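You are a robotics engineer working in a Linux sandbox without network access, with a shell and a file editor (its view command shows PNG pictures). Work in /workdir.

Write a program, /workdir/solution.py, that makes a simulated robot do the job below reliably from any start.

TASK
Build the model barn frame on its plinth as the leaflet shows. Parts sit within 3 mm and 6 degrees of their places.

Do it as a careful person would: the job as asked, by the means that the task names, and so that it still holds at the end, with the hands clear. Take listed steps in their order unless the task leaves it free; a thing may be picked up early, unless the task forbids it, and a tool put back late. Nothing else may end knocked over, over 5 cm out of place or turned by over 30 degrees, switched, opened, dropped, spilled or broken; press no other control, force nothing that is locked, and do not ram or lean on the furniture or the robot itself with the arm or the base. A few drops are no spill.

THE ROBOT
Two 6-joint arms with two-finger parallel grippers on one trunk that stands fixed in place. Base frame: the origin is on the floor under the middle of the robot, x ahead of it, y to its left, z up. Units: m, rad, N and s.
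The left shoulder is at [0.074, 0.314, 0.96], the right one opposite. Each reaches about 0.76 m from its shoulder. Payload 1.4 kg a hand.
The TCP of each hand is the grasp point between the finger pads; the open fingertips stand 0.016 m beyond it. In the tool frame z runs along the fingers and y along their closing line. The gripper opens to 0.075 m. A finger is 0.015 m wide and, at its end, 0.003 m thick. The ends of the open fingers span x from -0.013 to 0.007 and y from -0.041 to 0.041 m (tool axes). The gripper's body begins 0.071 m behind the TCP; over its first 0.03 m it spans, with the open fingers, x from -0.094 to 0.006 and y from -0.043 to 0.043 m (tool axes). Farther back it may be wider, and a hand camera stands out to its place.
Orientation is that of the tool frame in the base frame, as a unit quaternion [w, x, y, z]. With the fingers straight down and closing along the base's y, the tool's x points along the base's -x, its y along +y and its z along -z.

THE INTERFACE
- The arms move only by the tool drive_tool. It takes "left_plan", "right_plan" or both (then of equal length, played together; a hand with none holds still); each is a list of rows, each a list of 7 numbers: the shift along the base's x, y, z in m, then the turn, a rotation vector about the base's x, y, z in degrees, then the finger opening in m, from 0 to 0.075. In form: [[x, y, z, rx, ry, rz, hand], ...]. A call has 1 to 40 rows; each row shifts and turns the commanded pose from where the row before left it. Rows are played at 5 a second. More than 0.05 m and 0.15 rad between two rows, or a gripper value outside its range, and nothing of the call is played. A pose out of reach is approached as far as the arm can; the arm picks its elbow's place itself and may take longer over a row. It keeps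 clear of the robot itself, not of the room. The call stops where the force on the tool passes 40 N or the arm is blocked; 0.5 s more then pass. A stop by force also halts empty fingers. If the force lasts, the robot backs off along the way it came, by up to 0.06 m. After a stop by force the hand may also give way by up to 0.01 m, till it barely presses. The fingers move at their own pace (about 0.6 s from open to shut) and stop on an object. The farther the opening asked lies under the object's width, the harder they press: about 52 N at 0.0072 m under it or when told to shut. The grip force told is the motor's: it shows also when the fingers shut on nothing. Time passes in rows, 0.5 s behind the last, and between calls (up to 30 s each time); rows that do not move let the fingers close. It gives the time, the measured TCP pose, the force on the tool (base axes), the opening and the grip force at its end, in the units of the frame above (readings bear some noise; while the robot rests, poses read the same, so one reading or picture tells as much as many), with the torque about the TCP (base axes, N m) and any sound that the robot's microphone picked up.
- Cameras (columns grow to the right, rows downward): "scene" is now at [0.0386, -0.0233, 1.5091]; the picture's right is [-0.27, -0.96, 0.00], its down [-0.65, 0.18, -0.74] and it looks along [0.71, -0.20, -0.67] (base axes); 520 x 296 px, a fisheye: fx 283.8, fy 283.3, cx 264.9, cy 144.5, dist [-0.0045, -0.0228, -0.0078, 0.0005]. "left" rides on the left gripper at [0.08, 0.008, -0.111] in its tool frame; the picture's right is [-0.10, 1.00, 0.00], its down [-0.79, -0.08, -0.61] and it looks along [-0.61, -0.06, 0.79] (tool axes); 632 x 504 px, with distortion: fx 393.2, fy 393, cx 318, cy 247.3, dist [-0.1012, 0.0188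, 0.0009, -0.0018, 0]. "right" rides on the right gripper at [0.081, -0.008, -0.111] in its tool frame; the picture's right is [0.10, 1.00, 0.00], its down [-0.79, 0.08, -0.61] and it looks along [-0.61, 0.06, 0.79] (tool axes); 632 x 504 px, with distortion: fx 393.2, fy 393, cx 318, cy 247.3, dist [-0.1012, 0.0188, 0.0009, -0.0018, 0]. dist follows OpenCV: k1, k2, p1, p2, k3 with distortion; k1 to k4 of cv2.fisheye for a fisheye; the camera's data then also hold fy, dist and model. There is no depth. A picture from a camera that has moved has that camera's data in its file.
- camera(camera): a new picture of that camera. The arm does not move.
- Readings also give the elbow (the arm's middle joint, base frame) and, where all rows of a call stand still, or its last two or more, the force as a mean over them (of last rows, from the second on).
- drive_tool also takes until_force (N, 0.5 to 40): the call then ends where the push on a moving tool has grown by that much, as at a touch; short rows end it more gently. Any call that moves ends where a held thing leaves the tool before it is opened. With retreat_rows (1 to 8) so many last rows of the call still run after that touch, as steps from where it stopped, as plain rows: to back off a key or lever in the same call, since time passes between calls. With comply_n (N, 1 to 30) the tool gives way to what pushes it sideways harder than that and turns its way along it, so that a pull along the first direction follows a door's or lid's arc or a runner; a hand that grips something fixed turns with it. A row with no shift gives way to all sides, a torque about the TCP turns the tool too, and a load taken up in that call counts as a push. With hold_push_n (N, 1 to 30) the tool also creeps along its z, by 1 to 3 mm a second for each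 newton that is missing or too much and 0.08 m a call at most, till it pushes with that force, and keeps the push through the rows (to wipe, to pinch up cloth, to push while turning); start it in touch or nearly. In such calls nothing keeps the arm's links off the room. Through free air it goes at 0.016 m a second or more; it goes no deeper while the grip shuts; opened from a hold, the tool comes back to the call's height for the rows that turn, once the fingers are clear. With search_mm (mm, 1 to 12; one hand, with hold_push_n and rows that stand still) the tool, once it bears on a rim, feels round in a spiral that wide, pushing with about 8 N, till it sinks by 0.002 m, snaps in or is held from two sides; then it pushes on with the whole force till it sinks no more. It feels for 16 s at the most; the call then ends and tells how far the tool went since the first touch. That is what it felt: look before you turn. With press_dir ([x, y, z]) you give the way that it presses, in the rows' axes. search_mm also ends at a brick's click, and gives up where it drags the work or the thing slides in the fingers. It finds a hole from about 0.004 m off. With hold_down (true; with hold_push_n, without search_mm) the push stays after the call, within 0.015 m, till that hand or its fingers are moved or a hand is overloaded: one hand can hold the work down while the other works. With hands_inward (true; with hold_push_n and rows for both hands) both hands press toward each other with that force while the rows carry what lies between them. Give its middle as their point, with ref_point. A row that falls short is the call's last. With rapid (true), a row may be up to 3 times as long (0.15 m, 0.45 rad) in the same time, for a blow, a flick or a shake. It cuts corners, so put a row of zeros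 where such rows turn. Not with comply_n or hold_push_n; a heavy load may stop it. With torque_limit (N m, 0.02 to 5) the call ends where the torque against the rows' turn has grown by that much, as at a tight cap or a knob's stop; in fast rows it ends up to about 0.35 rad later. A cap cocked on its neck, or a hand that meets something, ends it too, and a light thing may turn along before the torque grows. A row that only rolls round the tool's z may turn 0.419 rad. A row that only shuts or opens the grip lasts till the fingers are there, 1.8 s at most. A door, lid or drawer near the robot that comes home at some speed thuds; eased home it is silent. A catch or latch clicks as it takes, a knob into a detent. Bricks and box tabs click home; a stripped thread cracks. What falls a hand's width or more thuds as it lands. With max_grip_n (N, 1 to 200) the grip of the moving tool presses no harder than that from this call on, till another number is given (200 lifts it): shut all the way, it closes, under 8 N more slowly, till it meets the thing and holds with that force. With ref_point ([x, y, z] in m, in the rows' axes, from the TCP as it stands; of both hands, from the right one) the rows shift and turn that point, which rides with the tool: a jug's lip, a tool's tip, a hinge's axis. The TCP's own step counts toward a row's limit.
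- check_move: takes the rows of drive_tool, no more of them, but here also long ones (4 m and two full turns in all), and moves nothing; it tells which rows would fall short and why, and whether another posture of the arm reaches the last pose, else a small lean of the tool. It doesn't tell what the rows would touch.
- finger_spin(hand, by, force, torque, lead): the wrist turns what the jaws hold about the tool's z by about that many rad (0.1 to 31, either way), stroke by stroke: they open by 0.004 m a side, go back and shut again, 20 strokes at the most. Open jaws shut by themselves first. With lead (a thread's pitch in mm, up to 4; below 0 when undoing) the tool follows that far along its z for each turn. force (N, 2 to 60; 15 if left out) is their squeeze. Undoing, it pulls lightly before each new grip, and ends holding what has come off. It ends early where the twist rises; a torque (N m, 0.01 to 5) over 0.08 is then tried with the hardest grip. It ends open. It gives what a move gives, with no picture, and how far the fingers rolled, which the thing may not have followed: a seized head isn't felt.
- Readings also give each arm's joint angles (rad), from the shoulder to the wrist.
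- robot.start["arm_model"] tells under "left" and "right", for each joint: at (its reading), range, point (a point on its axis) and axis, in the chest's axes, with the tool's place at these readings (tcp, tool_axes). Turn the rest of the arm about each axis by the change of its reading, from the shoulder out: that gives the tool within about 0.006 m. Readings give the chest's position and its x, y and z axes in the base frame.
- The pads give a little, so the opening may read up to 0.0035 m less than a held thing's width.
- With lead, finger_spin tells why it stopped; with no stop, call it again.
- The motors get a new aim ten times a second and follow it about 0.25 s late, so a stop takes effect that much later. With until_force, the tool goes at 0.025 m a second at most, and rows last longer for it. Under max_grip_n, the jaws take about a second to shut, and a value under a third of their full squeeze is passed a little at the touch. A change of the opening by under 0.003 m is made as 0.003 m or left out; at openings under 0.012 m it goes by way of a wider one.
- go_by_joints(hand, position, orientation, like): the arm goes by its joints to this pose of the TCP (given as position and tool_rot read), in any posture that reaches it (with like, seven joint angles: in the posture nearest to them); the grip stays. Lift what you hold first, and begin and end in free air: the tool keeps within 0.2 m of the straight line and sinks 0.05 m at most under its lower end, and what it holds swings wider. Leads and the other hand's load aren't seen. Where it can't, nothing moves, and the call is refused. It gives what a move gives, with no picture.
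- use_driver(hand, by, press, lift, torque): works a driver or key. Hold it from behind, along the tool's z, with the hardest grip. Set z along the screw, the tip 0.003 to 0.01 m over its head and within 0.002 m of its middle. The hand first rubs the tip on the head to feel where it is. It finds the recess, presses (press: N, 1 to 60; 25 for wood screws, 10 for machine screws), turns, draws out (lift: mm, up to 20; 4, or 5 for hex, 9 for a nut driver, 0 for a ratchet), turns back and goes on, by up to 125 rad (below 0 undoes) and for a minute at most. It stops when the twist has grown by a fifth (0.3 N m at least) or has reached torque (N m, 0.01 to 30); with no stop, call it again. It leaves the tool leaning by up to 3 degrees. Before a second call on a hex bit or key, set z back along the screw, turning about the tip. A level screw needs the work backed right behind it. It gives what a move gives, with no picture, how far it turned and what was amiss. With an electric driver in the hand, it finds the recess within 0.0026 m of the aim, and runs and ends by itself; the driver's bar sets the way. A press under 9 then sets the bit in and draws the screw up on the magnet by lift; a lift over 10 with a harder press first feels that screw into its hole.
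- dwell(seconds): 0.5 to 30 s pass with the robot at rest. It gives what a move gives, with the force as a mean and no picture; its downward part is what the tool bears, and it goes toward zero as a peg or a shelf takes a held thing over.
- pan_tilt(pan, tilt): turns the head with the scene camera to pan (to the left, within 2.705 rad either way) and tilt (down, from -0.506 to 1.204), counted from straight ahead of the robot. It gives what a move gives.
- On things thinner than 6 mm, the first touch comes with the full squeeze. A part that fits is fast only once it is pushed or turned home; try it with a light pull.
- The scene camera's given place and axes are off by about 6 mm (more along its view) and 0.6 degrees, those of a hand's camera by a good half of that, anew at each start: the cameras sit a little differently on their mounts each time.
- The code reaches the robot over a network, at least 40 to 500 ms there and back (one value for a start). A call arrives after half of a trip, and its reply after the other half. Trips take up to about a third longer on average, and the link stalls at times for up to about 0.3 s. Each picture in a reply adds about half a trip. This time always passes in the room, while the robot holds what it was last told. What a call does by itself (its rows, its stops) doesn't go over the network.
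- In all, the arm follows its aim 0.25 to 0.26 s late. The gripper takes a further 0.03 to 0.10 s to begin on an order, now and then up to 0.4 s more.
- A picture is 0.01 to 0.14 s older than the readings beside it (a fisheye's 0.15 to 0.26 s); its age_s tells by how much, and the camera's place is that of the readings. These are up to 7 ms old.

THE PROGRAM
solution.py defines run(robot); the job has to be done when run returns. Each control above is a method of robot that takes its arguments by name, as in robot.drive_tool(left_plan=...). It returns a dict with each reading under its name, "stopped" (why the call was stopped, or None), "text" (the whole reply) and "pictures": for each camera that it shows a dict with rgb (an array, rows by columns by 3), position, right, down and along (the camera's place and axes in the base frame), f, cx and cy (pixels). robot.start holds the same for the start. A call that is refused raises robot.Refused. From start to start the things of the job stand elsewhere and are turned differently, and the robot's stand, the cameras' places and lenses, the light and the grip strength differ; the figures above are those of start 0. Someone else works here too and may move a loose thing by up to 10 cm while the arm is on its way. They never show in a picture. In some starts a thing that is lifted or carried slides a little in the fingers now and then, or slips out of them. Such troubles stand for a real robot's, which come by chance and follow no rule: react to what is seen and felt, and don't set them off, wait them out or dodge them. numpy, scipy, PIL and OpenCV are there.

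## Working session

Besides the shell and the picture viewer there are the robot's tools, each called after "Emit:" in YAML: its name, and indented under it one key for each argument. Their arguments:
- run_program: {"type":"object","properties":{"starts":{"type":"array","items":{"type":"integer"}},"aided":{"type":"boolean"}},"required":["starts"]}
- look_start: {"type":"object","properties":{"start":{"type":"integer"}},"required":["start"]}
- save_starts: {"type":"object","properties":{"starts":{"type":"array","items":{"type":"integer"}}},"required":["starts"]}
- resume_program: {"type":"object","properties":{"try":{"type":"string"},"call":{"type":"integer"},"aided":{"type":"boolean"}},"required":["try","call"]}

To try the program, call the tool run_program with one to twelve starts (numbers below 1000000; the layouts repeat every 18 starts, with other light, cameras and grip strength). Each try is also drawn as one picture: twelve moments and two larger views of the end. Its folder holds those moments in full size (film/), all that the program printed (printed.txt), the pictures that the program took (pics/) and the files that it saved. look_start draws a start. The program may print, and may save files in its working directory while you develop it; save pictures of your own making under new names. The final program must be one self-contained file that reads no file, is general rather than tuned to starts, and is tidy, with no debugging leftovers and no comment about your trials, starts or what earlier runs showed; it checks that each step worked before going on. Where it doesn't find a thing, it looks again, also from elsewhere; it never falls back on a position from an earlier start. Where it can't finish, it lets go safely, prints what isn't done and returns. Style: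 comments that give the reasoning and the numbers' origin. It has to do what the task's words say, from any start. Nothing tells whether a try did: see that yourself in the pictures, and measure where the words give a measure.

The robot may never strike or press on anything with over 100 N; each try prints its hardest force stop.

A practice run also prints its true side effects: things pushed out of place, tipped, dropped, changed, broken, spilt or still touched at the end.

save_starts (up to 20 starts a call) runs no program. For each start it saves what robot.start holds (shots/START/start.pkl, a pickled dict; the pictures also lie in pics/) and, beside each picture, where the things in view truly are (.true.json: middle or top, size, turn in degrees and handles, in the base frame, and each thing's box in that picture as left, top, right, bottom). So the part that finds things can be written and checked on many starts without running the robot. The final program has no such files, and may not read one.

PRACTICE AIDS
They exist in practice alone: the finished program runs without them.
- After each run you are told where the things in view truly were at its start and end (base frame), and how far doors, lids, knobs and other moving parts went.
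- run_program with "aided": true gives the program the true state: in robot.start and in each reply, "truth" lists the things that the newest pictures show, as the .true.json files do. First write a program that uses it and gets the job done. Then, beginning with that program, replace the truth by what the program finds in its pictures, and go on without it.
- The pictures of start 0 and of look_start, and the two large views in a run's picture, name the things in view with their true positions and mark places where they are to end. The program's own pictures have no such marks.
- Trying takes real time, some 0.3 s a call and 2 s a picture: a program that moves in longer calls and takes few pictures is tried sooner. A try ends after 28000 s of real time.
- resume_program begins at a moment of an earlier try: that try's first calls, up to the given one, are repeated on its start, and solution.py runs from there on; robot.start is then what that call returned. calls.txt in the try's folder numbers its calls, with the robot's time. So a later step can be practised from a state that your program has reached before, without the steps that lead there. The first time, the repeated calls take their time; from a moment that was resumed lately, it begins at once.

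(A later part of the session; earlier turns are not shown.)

```bash
cd /workdir; ls; ls prog; wc -l prog/[a-z]_*.py
```

```text
__pycache__
cl.py
crop.py
dv.py
ed.py
fr.py
g9.py
jr.py
lay.py
mk.sh
ml.py
mont.py
ov.py
pics
plot.py
prog
prog_v8a
pv.py
rp.py
rp13.py
runs
shots
sn.py
solution.py
src
start0
t1.py
t10.py
t2.py
t3.py
t4.py
t5.py
t6.py
t7.py
t8.py
t9.py
tmp
tr.py
u1.py
u2.py
u3.py
u4.py
u5.py
u6.py
u7.py
v1.py
v10.py
v2.py
v3.py
v4.py
v5.py
v6.py
v7.py
v8.py
v9.py
w1.py
w2.py
w3.py
w4.py
w5.py
w6.py
x1.py
x2.py
x3.py
x4.py
x5.py
x6.py
x7.py
x8.py
x9.py
y1.py
y2.py
y3.py
y4.py
y5.py
y6.py
z1.py
z10.py
z11.py
z2.py
z3.py
z4.py
z5.py
z6.py
z7.py
z8.py
z9.py
a_base.py
b_shapes.py
c_view.py
d_world.py
d_xfind.py
e_arm.py
f_plan.py
g_scene.py
j_job.py
z_dev.py
   136 prog/a_base.py
   185 prog/b_shapes.py
   230 prog/c_view.py
   136 prog/d_world.py
   139 prog/d_xfind.py
   201 prog/e_arm.py
   125 prog/f_plan.py
   303 prog/g_scene.py
   497 prog/j_job.py
   106 prog/z_dev.py
  2058 total
```

```bash
cd /workdir/prog; cat a_base.py b_shapes.py
```

```text
"""Build the model barn frame: six posts, two wall plates, three trusses, two purlins, the ridge and the lantern.

The fits leave about 2 mm of lead-in, while the arms' readings are off by far more. So the program keeps a model
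of every part, matches the models' edges to each picture, and lets one Kalman filter estimate the parts' poses
together with the errors of the arms and cameras. Each part is then picked, hovered over its place until the
picture shows it in line, lowered, and checked.

Poses are 4 x 4 matrices in metres. Shapes are written in millimetres, as measured in the hand cameras' pictures.
"""
import collections
import contextlib
import itertools

import cv2
import numpy as np
from scipy.spatial import ConvexHull
from scipy.spatial.transform import Rotation

MM = 1e-3
DEG = np.pi / 180
X, Y, Z = range(3)
RNG = np.random.default_rng(0)
inv = np.linalg.inv
norm = np.linalg.norm


class Setback(Exception):
    """A step did not work; the caller may try it another way."""


# ---------------------------------------------------------------------------------------------------- frames

def frame(axes=np.eye(3), origin=(0, 0, 0)):
    T = np.eye(4)
    T[:3, :3], T[:3, 3] = axes, origin
    return T


def shift(x=0.0, y=0.0, z=0.0):
    return frame(origin=(x, y, z))


def turn(axis, angle):
    T, c, s = np.eye(4), np.cos(angle), np.sin(angle)
    i, j = (axis + 1) % 3, (axis + 2) % 3
    T[i, i], T[i, j], T[j, i], T[j, j] = c, -s, s, c
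    return T


def carry(T, points):
    return np.asarray(points) @ T[:3, :3].T + T[:3, 3]


def rotvec(T):
    return Rotation.from_matrix(T[:3, :3]).as_rotvec()


def nudged(T, step):
    """T moved by step[:3] and turned about its own origin by step[3:], both in its parent's axes."""
    return frame(Rotation.from_rotvec(step[3:]).as_matrix() @ T[:3, :3], T[:3, 3] + step[:3])


def offset(T, goal):
    """The step that nudges T onto goal."""
    return np.r_[goal[:3, 3] - T[:3, 3], rotvec(goal @ inv(T))]


def adjoint(T):
    """Takes a small motion given in the frame T to the same motion about the parent's origin."""
    A = np.zeros((6, 6))
    A[:3, :3] = A[3:, 3:] = T[:3, :3]
    A[:3, 3:] = np.cross(T[:3, 3], T[:3, :3].T).T
    return A


def heading(T):
    return np.arctan2(T[1, 0], T[0, 0])


def unit(v):
    return v / (norm(v, axis=-1, keepdims=True) + 1e-12)


# ------------------------------------------------------------------------------------------------ kinematics
# Lengths and ranges are those of robot.start["arm_model"], reduced to the six joints that move. The side is +1 for
# the left arm and -1 for the right one.

UPPER_ARM, FOREARM, WRIST_LINK, ELBOW_BEND, SHOULDER_OUT = 0.264, 0.2522, 0.0739, 0.2402, 0.02
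WRIST_IN_TOOL = np.array([-0.044, 0, -0.1664])
JOINT_LOW = np.array([-2.583, -1.536, 0.035, -1.536, -1.536, -2.059])
JOINT_HIGH = np.array([2.583, 2.059, 3.054, 1.536, 1.536, 2.059])
JOINT_AXES = (Z, Y, Y, Y, X, Z)
LINKS = (shift(), shift(x=SHOULDER_OUT), shift(z=UPPER_ARM),
         turn(Y, -ELBOW_BEND) @ shift(z=FOREARM) @ turn(Y, ELBOW_BEND), shift(z=WRIST_LINK), shift())
FINGERS_DOWN, WIDE_OPEN = turn(Y, np.pi), 0.075
# Folded out to the sides, the arms leave the head a view of the whole table, and stay clear of the walls.
PARKED = {side: np.array([32 * side, -12, 112, 78, 0, 32 * side]) * DEG for side in (1, -1)}


def shoulder(side):
    return np.array([0.06, 0.3 * side, 0.96])


def joint_frames(side, q):
    frames, T = [], shift(*shoulder(side))
    for link, axis, angle in zip(LINKS, JOINT_AXES, q):
        T = T @ link @ turn(axis, angle)
        frames.append(T)
    return frames


def tool_at(side, q):
    return joint_frames(side, q)[-1] @ shift(*-WRIST_IN_TOOL)


def joints_for(side, T, zero=0.0):
    """Joint angles for one or many tool poses, and the angle left to the nearest limit (below 0: out of reach).
    The limits hold for the motors, which read zero less than the true joints."""
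    R = T[..., :3, :3]
    wx, wy, wz = np.moveaxis(T[..., :3, 3] + R @ WRIST_IN_TOOL - shoulder(side), -1, 0)
    swing = np.arctan2(wy, wx)
    c, s = np.cos(swing)[..., None], np.sin(swing)[..., None]
    out, across = c * R[..., 0, :] + s * R[..., 1, :], c * R[..., 1, :] - s * R[..., 0, :]
    slope = np.arctan2(out[..., 2], R[..., 2, 2]) % (2 * np.pi)
    r, z = np.hypot(wx, wy) - SHOULDER_OUT - WRIST_LINK * np.sin(slope), wz - WRIST_LINK * np.cos(slope)
    cos_elbow = (r * r + z * z - UPPER_ARM ** 2 - FOREARM ** 2) / (2 * UPPER_ARM * FOREARM)
    elbow = np.arccos(np.clip(cos_elbow, -1, 1))
    lift = np.arctan2(r, z) - np.arctan2(FOREARM * np.sin(elbow), UPPER_ARM + FOREARM * np.cos(elbow))
    q = np.stack([swing, lift, elbow + ELBOW_BEND, slope - lift - elbow - ELBOW_BEND,
                  -np.arcsin(np.clip(across[..., 2], -1, 1)), np.arctan2(across[..., 0], across[..., 1])], -1)
    # A nearly straight elbow counts as a limit too: there a millimetre takes a large turn of the joints.
    motor = q - zero
    straight = 0.9 * (1 - np.maximum(cos_elbow, np.cos(np.maximum(motor[..., 2] - ELBOW_BEND, 0))))
    return q, np.minimum(np.minimum(motor - JOINT_LOW, JOINT_HIGH - motor).min(-1), straight)


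# ---------------------------------------------------------------------------------------------------- shapes

ANY, MAT, STONE, BOARD, OAK, PINE, RED, BROWN, HOLE, WHITE, SLATE, FINGER, CASING, PAPER = range(14)


class Shape:
    """A union of convex solids, each given as (corner points in mm, material), with points along its edges and a
    skin of points on its faces."""

    def __init__(self, solids, spacing=2 * MM):
        self.planes, self.balls, self.materials, points, tangents, facets = [], [], [], [], [], []
        self.corners = [np.asarray(corners, float) * MM for corners, _ in solids]
        for corners, (_, material) in zip(self.corners, solids):
            hull = ConvexHull(corners)
            faces = hull.equations
            self.planes.append(faces[np.unique(np.round(faces * [1e3, 1e3, 1e3, 1e5]) + 0.0, True, axis=0)[1]])
            middle = (corners.min(0) + corners.max(0)) / 2
            self.balls.append([*middle, norm(corners - middle, axis=1).max()])
            self.materials.append(material)
            facets += [(corners[triangle], face[:3], material) for triangle, face in zip(hull.simplices, faces)]
            for i, neighbours in enumerate(hull.neighbors):
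                for j in neighbours:
                    if j > i and faces[i, :3] @ faces[j, :3] < 0.9999:
                        a, b = corners[np.intersect1d(hull.simplices[i], hull.simplices[j])]
                        count = max(1, round(norm(b - a) / spacing))
                        points.append(a + np.outer((np.arange(count) + 0.5) / count, b - a))
                        tangents.append(np.tile(unit(b - a), (count, 1)))
        self.balls, points, tangents = np.array(self.balls), np.vstack(points), np.vstack(tangents)
        # Where two solids join flush there is no edge: a ring of probes round it lies half or all in one material.
        u = unit(np.cross(tangents, [0.3, 0.5, 0.8]))
        v = np.cross(tangents, u)
        ring = np.stack([self.material_at(points + 0.25 * MM * (np.cos(a) * u + np.sin(a) * v))
                         for a in np.arange(16) * np.pi / 8 + 0.1], 1)
        inside = (ring >= 0).sum(1)
        real = (inside % 8 > 0) | ((inside == 8) & ((ring == ring.max(1)[:, None]).sum(1) < 8))
        self.points, self.tangents = points[real], tangents[real]
        self.low, self.high = points.min(0), points.max(0)
        self.middle = (self.low + self.high) / 2
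        # Only a beam's few cross edges tell where it lies lengthwise.
        length, width, height = self.high - self.low
        self.ends = (np.abs(self.tangents[:, X]) < 0.9) & (length > 8 * max(width, height))
        self.radius = norm(points - self.middle, axis=1).max()
        self.outline = self.points[np.unique(np.round(self.points / (4 * MM)), True, axis=0)[1]]

        triangles, normals, materials = map(np.array, zip(*facets))
        areas = norm(np.cross(*(triangles[:, 1:] - triangles[:, :1]).swapaxes(0, 1)), axis=1) / 2
        k = RNG.choice(len(areas), 3000, p=areas / areas.sum())
        spots = np.einsum("ni,nij->nj", RNG.dirichlet([1, 1, 1], len(k)), triangles[k])
        # Rows of point, normal, material and area.
        self.skin = np.c_[spots, normals[k], materials[k], np.full(len(k), areas.sum() / len(k))]
        self.skin = self.skin[self.material_at(spots + 0.01 * MM * normals[k]) < 0]

    def material_at(self, points):
        found = np.full(len(points), -1)
        for planes, material in zip(self.planes, self.materials):
            found[(points @ planes[:, :3].T + planes[:, 3]).max(1) < 0] = material
        return found

    def distance(self, points, limit):
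        """A lower bound of the distance from the nearest of the points (below 0: inside), capped at limit."""
        points = points[((points > self.low - limit) & (points < self.high + limit)).all(1)]
        if len(points):
            apart = norm(np.clip(self.balls[:, :3], points.min(0), points.max(0)) - self.balls[:, :3], axis=1)
            for k in np.nonzero(apart < self.balls[:, 3] + limit)[0]:
                limit = min(limit, (points @ self.planes[k][:, :3].T + self.planes[k][:, 3]).max(1).min())
        return limit


def box(xs, ys, zs):
    return np.array(list(itertools.product(xs, ys, zs)), float)


def block(length, width, bottom, top, x=0, y=0):
    return box((x - length / 2, x + length / 2), (y - width / 2, y + width / 2), (bottom, top))


def prism(profile, width):
    return np.array([[x, y, z] for x, z in profile for y in (-width / 2, width / 2)], float)


def turned_part(profile, x=0):
    return np.array([[x + r * np.cos(a), r * np.sin(a), z] for r, z in profile for a in np.arange(12) * np.pi / 6])


def quarters(corners, which=range(4)):
    return [carry(turn(Z, k * np.pi / 2), corners) for k in which]


def hole(x, z):
    """A bore is modelled as the dark disc that it shows."""
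    return turned_part([(3.4, z - 1), (3.4, z + 0.05)], x), HOLE


SOCKETS = [(x, y) for y in (-48, 48) for x in (-96, 0, 96)]
HOLDERS = [(x, y) for x in (-112, -64) for y in (-55, 0, 55)]
RAILS = (0, 55, 110)


def plinth_shape():
    wall = [[r, s * r, z] for r, z in ((15, 14), (15, 30), (9.1, 30), (7.3, 26.8), (7.3, 14)) for s in (-1, 1)]
    return Shape([(block(240, 140, 0, 14), STONE)]
                 + [(w + [x, y, 0], STONE) for x, y in SOCKETS for w in quarters(wall)]
                 + [(block(66, 14, 14, 21.7, x, y), STONE) for x in (-48, 48) for y in (-48, 48)])


def rack_shape():
    wall = box((9, 13), (-13, 13), (8, 24))
    return Shape([(block(280, 180, 0, 8), BOARD)]
                 + [(w + [x, y, 0], OAK) for x, y in HOLDERS for w in quarters(wall)]
                 + [(block(4.6, 48, 8, 17, x + s), OAK) for x in RAILS for s in (-10.4, 10.4)])


def tray_shape():
    return Shape([(block(260, 260, 0, 8), BOARD)] + [(box((x - 5, x + 5), (-69, 124), (8, 17)), OAK) for x in (-55, 55)])


def leaflet_shape(margin=0):
    """An A3 sheet that leans back by 30 degrees on its stand."""
    return Shape([(prism([(-margin, 0), (152 - margin, 260), (170, 0)], 425 + 2 * margin), PAPER)], spacing=8 * MM)


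def post_shape():
    return Shape([(np.vstack([block(14, 14, 1.5, 96), block(11, 11, 0, 2)]), OAK),
                  (turned_part([(3, 96), (3, 112.5), (1.1, 115)]), PINE)])


def truss_shape():
    half = ([(0, 60), (12, 60), (31.2, 43.5), (32.7, 39.3), (32.7, 26.5), (0, 54.5)],      # upper rafter
            [(32.7, 34), (32.7, 26.5), (49.6, 12), (68, 12), (48, 29.1), (41.8, 34)],      # lower rafter, purlin seat
            [(43.3, 28), (48, 28), (48, 43), (45, 43), (43.3, 40)],                        # the purlin's stop
            [(6.3, 57), (12, 57), (12, 69), (8, 69), (6.3, 66)])                           # cheek of the ridge slot
    return Shape([(block(136, 14, 0, 12), OAK), (block(10, 14, 12, 56), OAK)]
                 + [(solid, OAK) for profile in half for solid in quarters(prism(profile, 14), (0, 2))])


def beam_solids(width, height, material):
    """A beam 232 mm long with a notch under its middle."""
    beside_notch = prism([(7.5, 4.5), (7.5, 2), (9, 0), (116, 0), (116, 4.5)], width)
    return [(solid, material) for solid in [block(232, width, 4, height)] + quarters(beside_notch, (0, 2))]


def lantern_shape():
    leg = prism([(6.4, 9), (6.4, 2.5), (7.9, 0), (13, 0), (13, 9)], 26)
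    louvres = [s for z in (15.7, 19.7, 23.7, 27.7) for s in quarters(block(26.1, 16, z, z + 1.6), (0, 1))]
    return Shape([(block(26, 26, 9, 33), WHITE), (np.vstack([block(30, 30, 33, 34.6), [0, 0, 49]]), SLATE),
                  (turned_part([(1, 0.5), (2.5, 3), (2.5, 9)]), OAK)]
                 + [(solid, WHITE) for solid in quarters(leg, (1, 3))] + [(solid, HOLE) for solid in louvres])


def finger_shape(sign, with_carriage):
    """The finger on the tool's +y or -y side, shut. Only the FINGER solids are exact enough to match edges."""
    cuts = [box((back, 5.3), (-0.5 + 0.054 * (16.2 - z), outer), (z,))
            for z, back, outer in ((16.2, -4.8, 3), (-10, -30.3, 7.5), (-47, -64.5, 23.1), (-60.5, -94, 25))]
    solids = [(np.vstack(cuts[k:k + 2]), material) for k, material in enumerate((FINGER, FINGER, CASING))]
    if with_carriage:
        solids.append((box((-50, 5), (-34.7, 25), (-75, -62)), CASING))
    return Shape([(corners * [1, sign, 1], material) for corners, material in solids])


def hand_shape():
    """The gripper's rail and body, the wrist motors and the camera's stalk, with a little to spare."""
    return Shape([(box((-75, -12), (-50, 50), (-80, -60)), CASING), (box((-94, 6), (-43, 43), (-105, -71)), CASING),
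                  (box((-80, -8), (-36, 36), (-200, -105)), CASING), (box((-125, -80), (-33, 33), (-200, -135)), CASING),
                  (box((-8, 70), (-14, 14), (-135, -116)), CASING)], spacing=5 * MM)


def forearm_shape():
    """In the elbow's frame. It touches a wall that comes within 45 mm of the joint at its end."""
    ball = 48 * unit(box(*[(-1, 0, 1)] * 3))
    return Shape([(np.vstack([ball, ball + [-60, 0, 245]]), CASING)], spacing=0.02)


def stand_shape():
    """The robot's own stand and shoulders, as large as check_move shows that it shuns them."""
    shoulders = [turned_part([(125, 880), (125, 980), (70, 1050)], 60) + [0, y, 0] for y in (-300, 300)]
    return Shape([(solid, CASING) for solid in [box((-200, 215), (-490, 490), (700, 895)), *shoulders]], spacing=0.03)


SHAPES = {"stand": stand_shape(), "plinth": plinth_shape(), "rack": rack_shape(), "tray": tray_shape(), "leaflet": leaflet_shape(),
          "post": post_shape(), "plate": Shape([(block(224, 14, 0, 10), PINE)] + [hole(x, z) for x in (-96, 0, 96) for z in (10, 0.9)]),
          "truss": truss_shape(), "purlin": Shape(beam_solids(10, 16, RED)),
          "ridge": Shape(beam_solids(12, 22, BROWN) + [hole(0, 22)]), "lantern": lantern_shape(),
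          "hand": hand_shape(), "forearm": forearm_shape(), "camera": Shape([(block(30, 30, -30, 2), CASING)])}
```

```bash
cd /workdir/prog; cat f_plan.py e_arm.py
```

```text
# ---------------------------------------------------------------------------------------------- grips and paths

def clearance(movers, obstacles, limit):
    """The least distance between two lists of (shape, pose), capped at limit."""
    for b, Tb in obstacles:
        centre = carry(Tb, b.middle)
        for a, Ta in movers:
            if norm(carry(Ta, a.middle) - centre) < a.radius + b.radius + limit:
                T = inv(Tb) @ Ta
                limit = a.distance(carry(inv(T), b.outline), b.distance(carry(T, a.outline), limit))
                if limit < 0:
                    return limit
    return limit


# A way to hold a part: the tool's pose in the part's frame, the width between the fingers, and a cost.
Grip = collections.namedtuple("Grip", "T width cost")
PINCH = shift(z=10 * MM)


def grip_at(point, quarter, pitch, width, by_tip=False, cost=0.0):
    """The point is where the fingers' ends pinch, or with by_tip where their lowest corner comes."""
    lean = turn(Y, -pitch * DEG) @ FINGERS_DOWN @ inv(PINCH)
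    lowest = carry(lean, box((-5, 5), (0,), (16.2,)) * MM)[:, 2].min()
    # Steep pitches serve parts that lie on their side; 3.7 mm less depth keeps the fingertips off the table.
    shy = -3.7 * MM * np.sign(pitch) * (abs(pitch) >= 45)
    return Grip(shift(*np.array(point) * MM) @ turn(Z, quarter * np.pi / 2) @ shift(shy, 0, -lowest * by_tip) @ lean,
                width * MM, cost)


def beam_grips(kind, rolls, tip):
    """For a beam that is rolled by these quarter turns, with the fingertips that far above its underside. It is best
    held 30 mm past the middle: clear of the middle truss, and with its own middle in view. The other places are for
    when the arm does not reach that far, or something lies beside the beam."""
    shape, grips = SHAPES[kind], []
    for roll, pitch, higher in itertools.product(rolls, PITCHES, (0, 3)):
        _, width, height = np.abs(carry(turn(X, roll * np.pi / 2), shape.high - shape.low))
        underside = shift(*shape.middle) @ turn(X, roll * np.pi / 2) @ shift(z=-height / 2)
        for x, cost in ((30, 0), (-35, 1), (65, 3), (-60, 4)):
            grip = grip_at((x, 0, tip + higher), 0, pitch, width / MM, True, (cost + higher) / 2)
            grips.append(grip._replace(T=underside @ grip.T))
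    return grips


PITCHES = list(range(-40, 41, 10))
STEEP = PITCHES + [sign * pitch for sign in (1, -1) for pitch in (45, 50, 55, 60, 75, 90, 105, 120)]
# For a beam that is upright, on its side and upside down.
BEAM_GRIPS = {kind: [beam_grips(kind, [0], tip), beam_grips(kind, [1, -1], 2.6), beam_grips(kind, [2], tip)]
              for kind, tip in (("plate", 2.6), ("purlin", 4), ("ridge", 8))}
# Posts are held near the top, a truss by its cheeks, which shows the camera its face, and the lantern by its eaves.
GRIPS = {"post": [grip_at((0, 0, 80), 0, pitch, 14) for pitch in STEEP],
         "truss": [grip_at((0, 0, 62 if abs(pitch) < 70 else 67), 1, pitch, 24, abs(pitch) < 70) for pitch in STEEP],
         "lantern": [grip_at((0, 0, 33), k, pitch, 30) for k in (0, 1) for pitch in STEEP],
         "plinth": [grip_at((0, y, z), k, pitch, 30, True) for y in (-48, 48) for k, z in ((0, 17), (1, 24.5))
                    for pitch in PITCHES],
         **{kind: by_roll[0] for kind, by_roll in BEAM_GRIPS.items()}}
# Fallen among the holders and rails, a post may leave room anywhere along its length, and a truss at its king post.
SPARE_GRIPS = {kind: [grip_at((0, 0, z), quarter, pitch, width, cost=2) for z in spots for pitch in STEEP if abs(pitch) >= 60]
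               for kind, spots, quarter, width in (("post", range(8, 92, 7), 0, 14), ("truss", (21, 25, 29), 1, 10))}


def roll_of(part):
    """By how many quarter turns, 0 to 2, a beam is rolled from upright, as it lies or as its hand has it."""
    up = -part.T[Z, :3] if part.parent.kind == "hand" else part.pose()[Z, :3]
    return round(abs(np.arctan2(up[Y], up[Z])) / (np.pi / 2)) if part.kind in BEAM_GRIPS else 0


def grips_for(part):
    if part.kind in BEAM_GRIPS:
        return BEAM_GRIPS[part.kind][roll_of(part)]
    fallen = part.pose()[Z, Z] < 0.9
    return GRIPS[part.kind] + (SPARE_GRIPS.get(part.kind, []) if fallen else [])


def raised(T, height):
    """A tool pose, moved upward within the plane of its fingers, so that they pass what is between them."""
    return shift(*height * unit([0, 0, 1] - T[Z, Y] * T[:3, Y])) @ T


def cheapest(costs):
    """The indices of an array's finite entries, the least first."""
    return np.transpose(np.unravel_index(np.argsort(costs, None)[:np.isfinite(costs).sum()], costs.shape))


def twins(kind):
    """The turns that leave a part looking the same."""
    return np.array([turn(Z, k * np.pi / 2) for k in (range(4) if kind == "post" else (0, 2))])


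def route(arm, goal, obstacles, load, flare=0.2):
    """Postures that lead to goal. The room kept round the path flares out from its ends to 20 mm. The path is straight
    in the joints, between rungs above either end: straight up while the arm reaches, then by the shoulder alone."""
    ends = np.array([arm.tool(q)[:3, 3] for q in (arm.q, goal)])
    width = max(arm.width, arm.opening)
    # The hand may start in touch with something, and then only must not get deeper into it.
    slack = np.array([clearance(arm.solids(arm.pose(), width, load), obstacles, 2 * MM) - 1 * MM, 1 * MM])

    def free(a, b):
        length = norm(arm.tool(a)[:3, 3] - arm.tool(b)[:3, 3]) + 0.15 * np.abs(a - b)[3:].sum()
        for q in np.linspace(a, b, int(length / 0.015) + 2)[1:]:
            T = arm.tool(q)
            need = min(0.02, (slack + flare * norm(ends - T[:3, 3], axis=1)).min())
            if clearance(arm.solids(T, width, load), obstacles, need) < need:
                return False
        return True

    def ladder(q):
        rungs = [q]
        for _ in range(6):
            higher, margin = arm.solve(shift(z=0.035) @ arm.tool(rungs[-1]))
            higher = higher if margin > 0.05 else rungs[-1] - 0.07 * np.eye(6)[1]
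            if not free(rungs[-1], higher):
                break
            rungs.append(higher)
        return rungs

    up, down = ladder(arm.q), ladder(goal)
    for i, j in sorted(np.ndindex(len(up), len(down)), key=lambda pair: sum(pair) + 0.1 * abs(pair[0] - pair[1])):
        if free(up[i], down[j]):
            return up[1:i + 1] + down[j::-1]
    if flare > 0.1:
        return route(arm, goal, obstacles, load, 0.05)
    raise Setback("there is no free path")
# ------------------------------------------------------------------------------------------------------- arms

class Arm(Body):
    """An arm as a body: its pose is the true tool's, its states are the errors of its joint readings."""

    # Zero errors grow toward the wrist (the hand is 2 to 6 degrees off), each gear has some play, and a rest of
    # about 2 mrad changes from place to place.
    ZERO = np.array([0.5, 0.5, 0.6, 2.5, 1.3, 2.5]) * DEG
    PLAY = np.array([0.3, 0.1, 0.1, 0.1, 0.15, 0.15]) * DEG
    REST = 0.002
    SAG = np.full(6, 0.6) * DEG
    # Friction keeps a sliding joint this far behind its aim; at the shoulder it grows with the load. Small steps stick
    # and slip, but a steady ramp repeats this lag to about 2 mrad.
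    LAG = np.array([6, 23, 14, 12, 12, 9]) * 1e-3

    def __init__(self, world, robot, name):
        self.robot, self.name, self.side = robot, name, 1 if name == "left" else -1
        self.errors, self.motor, self.sense, self.held = np.zeros(24), None, np.zeros(6), None
        mount = Body(world, "mount", None, np.eye(4), spread(0, 0))
        mount.loosen(spread(15, (0.25, 1, 0)), shift(*shoulder(self.side)))
        super().__init__(world, "hand", mount, np.eye(4), np.r_[np.full(6, self.REST), self.ZERO, self.PLAY, self.SAG])
        self.fingers = [Body(world, "finger", self, np.eye(4), spread((0, 0.15, 0), 0), finger_shape(s, s == self.side))
                        for s in (1, -1)]
        self.opening, self.parked = WIDE_OPEN, False
        # The trim is learned from every move: an offset of the commanded pose, and each joint's extra lag either way.
        self.trim, self.doubt = np.zeros(18), np.eye(18) * 0.004 ** 2
        self.anchor(robot.start)
        bracket = inv(self.told_pose(robot.start)) @ camera_pose(robot.start["pictures"][name])
        self.camera = Body(world, "camera", self, bracket, spread(3.5, 0.4))
        # The errors make up for one another so far that the fingertips lie within some millimetres of their readings.
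        H = (adjoint(shift(*-self.T[:3, 3])) @ self.lever())[:3]
        world.P = world.P - world.P @ H.T @ inv(H @ world.P @ H.T + np.eye(3) * (4 * MM) ** 2) @ H @ world.P

    def told_pose(self, reply):
        w, x, y, z = reply[self.name + "_tool_rot"]
        return frame(Rotation.from_quat([x, y, z, w]).as_matrix(), reply[self.name + "_position"])

    def motors(self, reply):
        a, s = reply[self.name + "_joint angles"], -self.side
        return np.array([s * a[0], a[1], a[3], a[4], s * (a[5] - np.pi / 2), s * a[6]])

    def read(self, reply):
        motor = self.motors(reply)
        if self.motor is not None and (motor != self.motor).any():
            kept, rest = 0.85 * np.exp(-norm(motor - self.motor) / 0.5), slice(self.states.start, self.states.start + 6)
            self.errors[:6] *= kept
            self.world.P[rest] *= kept
            self.world.P[:, rest] *= kept
            self.world.P[rest, rest] += (1 - kept ** 2) * self.REST ** 2 * np.eye(6)
        self.motor, self.width = motor, reply[self.name + "_grip_width"]
        for finger, sign in zip(self.fingers, (1, -1)):
            finger.attach(self, shift(y=sign * self.width / 2), spread((0, 0.15, 0), 0))
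        self.correct(0)

    def terms(self, q, sense):
        """The joints' errors per state, in a posture and with each gear's play taken up in the given sense."""
        frames = joint_frames(self.side, q)
        weight_at = carry(frames[-1], [0.01, 0, 0.06])
        load = [np.cross(weight_at - T[:3, 3], [0, 0, -1]) @ T[:3, axis] / arm
                for T, axis, arm in zip(frames, JOINT_AXES, (1, 0.4, 0.25, 0.1, 0.05, 0.01))]
        return np.hstack([np.eye(6), np.eye(6), np.diag(sense), np.diag(load)])

    def correct(self, step):
        self.errors = self.errors + step
        self.q = self.motor + self.terms(self.motor, self.sense) @ self.errors
        self.T = tool_at(self.side, self.q)

    def axes(self, q):
        """The tool's small motion about the base frame's origin, per turn of each joint."""
        return np.array([adjoint(T)[:, 3 + axis] for T, axis in zip(joint_frames(self.side, q), JOINT_AXES)]).T

    def lever(self):
        S = self.parent.lever()
        S[:, self.states] = adjoint(self.parent.T) @ self.axes(self.q) @ self.terms(self.motor, self.sense)
        return S

    def solids(self, T, width, load=None):
        """The shapes of forearm and hand with the tool at T, and of a load given as (shape, pose in the tool's frame)."""
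        pieces = [(finger.shape, shift(y=sign * width / 2)) for finger, sign in zip(self.fingers, (1, -1))]
        pieces += [(self.shape, np.eye(4)), (self.camera.shape, self.camera.T)] + ([load] if load else [])
        elbow = self.parent.T @ joint_frames(self.side, self.solve(T)[0])[2]
        return [(shape, T @ place) for shape, place in pieces] + [(SHAPES["forearm"], elbow)]

    def load(self):
        return self.held and (self.held.shape, self.held.T)

    def tool(self, q):
        return self.parent.T @ tool_at(self.side, q)

    def solve(self, T):
        return joints_for(self.side, inv(self.parent.T) @ T, self.errors[6:12] + self.errors[18:] * [0, 1, 1, 0, 0, 0])

    def joints(self, T):
        q, margin = self.solve(T)
        if margin < 0.01:
            raise Setback("the pose is out of reach")
        return q

    def anchor(self, reply):
        """At the start and after a stop, the robot counts its rows from where the arm is."""
        self.read(reply)
        self.aim, self.way, self.trim[:6] = self.motor, np.zeros(6), 0
        self.doubt[:6, :6] += np.diag(spread(4, 0.5)) ** 2

    def send(self, aims, rest=2, **options):
        """Play one row for each of the joints' aims, and some rows of rest."""
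        poses, steps = [tool_at(self.side, q) for q in [self.aim, *aims]], []
        for step in map(offset, poses, poses[1:]):
            count = int(max(norm(step[:3]) / 0.045, norm(step[3:]) / 0.145)) + 1       # a row's limits
            steps += [step / count] * count
        steps += [np.zeros(6)] * rest
        rows = [[*map(float, np.r_[step[:3], step[3:] / DEG]), float(self.opening)] for step in steps]
        for first in range(0, len(rows), 40):
            reply = self.robot.drive_tool(**{self.name + "_plan": rows[first:first + 40]}, **options)
            if reply["stopped"] or any("reach" in key for key in reply):
                self.anchor(reply)
                raise Setback(f"the {self.name} arm stopped: {reply['stopped'] or 'out of reach'}")
        self.aim = [self.aim, *aims][-1]
        self.sense = np.tanh((self.aim - self.motors(reply)) / 0.005)
        self.read(reply)
        if self.held and self.opening == 0 and self.width < 4 * MM:
            raise Setback(f"the {self.held.kind} has left the fingers")

    def trim_terms(self, q):
        return np.hstack([inv(adjoint(shift(*-tool_at(self.side, q)[:3, 3])) @ self.axes(q)),
                          np.diag(self.way < 0), np.diag(self.way > 0)])

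    def learn(self, miss, slid, noise):
        """Update the trim by what the sliding joints missed. The tool's height scatters by 2 mm from call to call."""
        H = self.trim_terms(self.q)[slid]
        self.doubt += np.diag(np.r_[spread(0.5, 0.03), np.full(12, 0.001)]) ** 2
        scatter = np.outer(H[:, Z], H[:, Z]) * 0.002 ** 2 + np.eye(len(H)) * noise ** 2
        gain = self.doubt @ H.T @ inv(H @ self.doubt @ H.T + scatter)
        self.trim += gain @ miss[slid]
        self.doubt -= gain @ H @ self.doubt

    def move(self, path, rate, free=True):
        """Take the true arm through the postures in path, no joint faster than rate (rad a row). Only moves that end
        in free air teach the trim."""
        def aim_for(posture):
            terms = self.terms(posture, self.way)
            lag = self.LAG * self.way * [1, 0.15 + 0.85 * abs(terms[1, 19]), 1, 1, 1, 1]
            return posture - terms @ self.errors + lag + self.trim_terms(posture) @ self.trim

        aims, q = [self.aim], self.q
        for goal in path:
            # A joint that reverses has its friction taken up first, so that all joints set off together.
            way = np.where(np.abs(goal - q) > 0.004, np.sign(goal - q), self.way)
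            if (way != self.way).any():
                self.way = way
                aims.append(aim_for(q))
            start, end = aims[-1], aim_for(goal)
            step = offset(tool_at(self.side, start), tool_at(self.side, end))
            count = int(max(np.abs(end - start).max() / rate, norm(step[:3]) / 0.03, np.abs(end - start).sum() / 0.14)) + 1
            aims += list(np.linspace(start, end, count + 1)[1:])
            slid, q = np.abs(goal - q) > 0.015, goal
        self.send(aims[1:])
        if free and slid.any():
            self.learn(q - self.q, slid, 0.001 if rate < 0.012 else 0.004)

    def line(self, goal, rate=0.015, free=True):
        """Move the tool straight to goal, in pieces of 20 mm, over which the joints' arcs are straight enough."""
        start = self.pose()
        step = offset(start, goal)
        count = int(norm(step[:3]) / 0.02) + 1
        self.move([self.joints(nudged(start, step * (k + 1) / count)) for k in range(count)], rate, free)

    def run_up(self, goal):
        """The posture from which to creep to goal: every joint gets 20 mrad of steady sliding at least, and in the
        sense in which it will go on when the tool is lowered further."""
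        q = self.joints(goal)
        down = self.solve(shift(z=-0.012) @ goal)[0] - q
        return q - np.where(np.abs(down) > 0.003, np.sign(down), self.side) * np.maximum(np.abs(down), 0.02)

    def creep(self, goal):
        """Reach goal to about half a millimetre, from 12 mm above."""
        start, end = self.run_up(goal), self.joints(goal)
        if np.abs(start - self.q).max() > 0.008:
            self.move([start], 0.03)
        self.move([end], min(np.abs(end - start).max() / 5.5, 0.01))

    def grip(self, opening, force=40):
        self.opening = opening
        self.send([], rest=5, max_grip_n=force)

    def haul(self, goal):
        """Drag what the hand grips to goal. Under some 10 N the soft joints trail by centimetres, so their aims are
        pushed on until they follow. The strain is taken off again at the end, or the hand would leap when it opens."""
        start, push = self.pose(), np.zeros(6)
        step = offset(start, goal)
        count = int(norm(step[:3]) / 0.015 + norm(step[3:]) / 0.12) + 1
        for k in range(1, count + 12):
            wanted = nudged(start, step * min(k / count, 1))
            left = offset(self.pose(), goal)
            if norm(left[:2]) < 4 * MM and abs(left[5]) < 2 * DEG:
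                break
            aim = self.joints(wanted) - self.q + self.motor + push
            self.send(np.linspace(self.aim, aim, 5)[1:], rest=0)
            push = np.clip(push + 0.6 * np.clip(self.joints(wanted) - self.q, -0.08, 0.08), -0.4, 0.4)
        self.send(np.linspace(self.aim, self.motor, 12)[1:])
        self.way = np.zeros(6)
```

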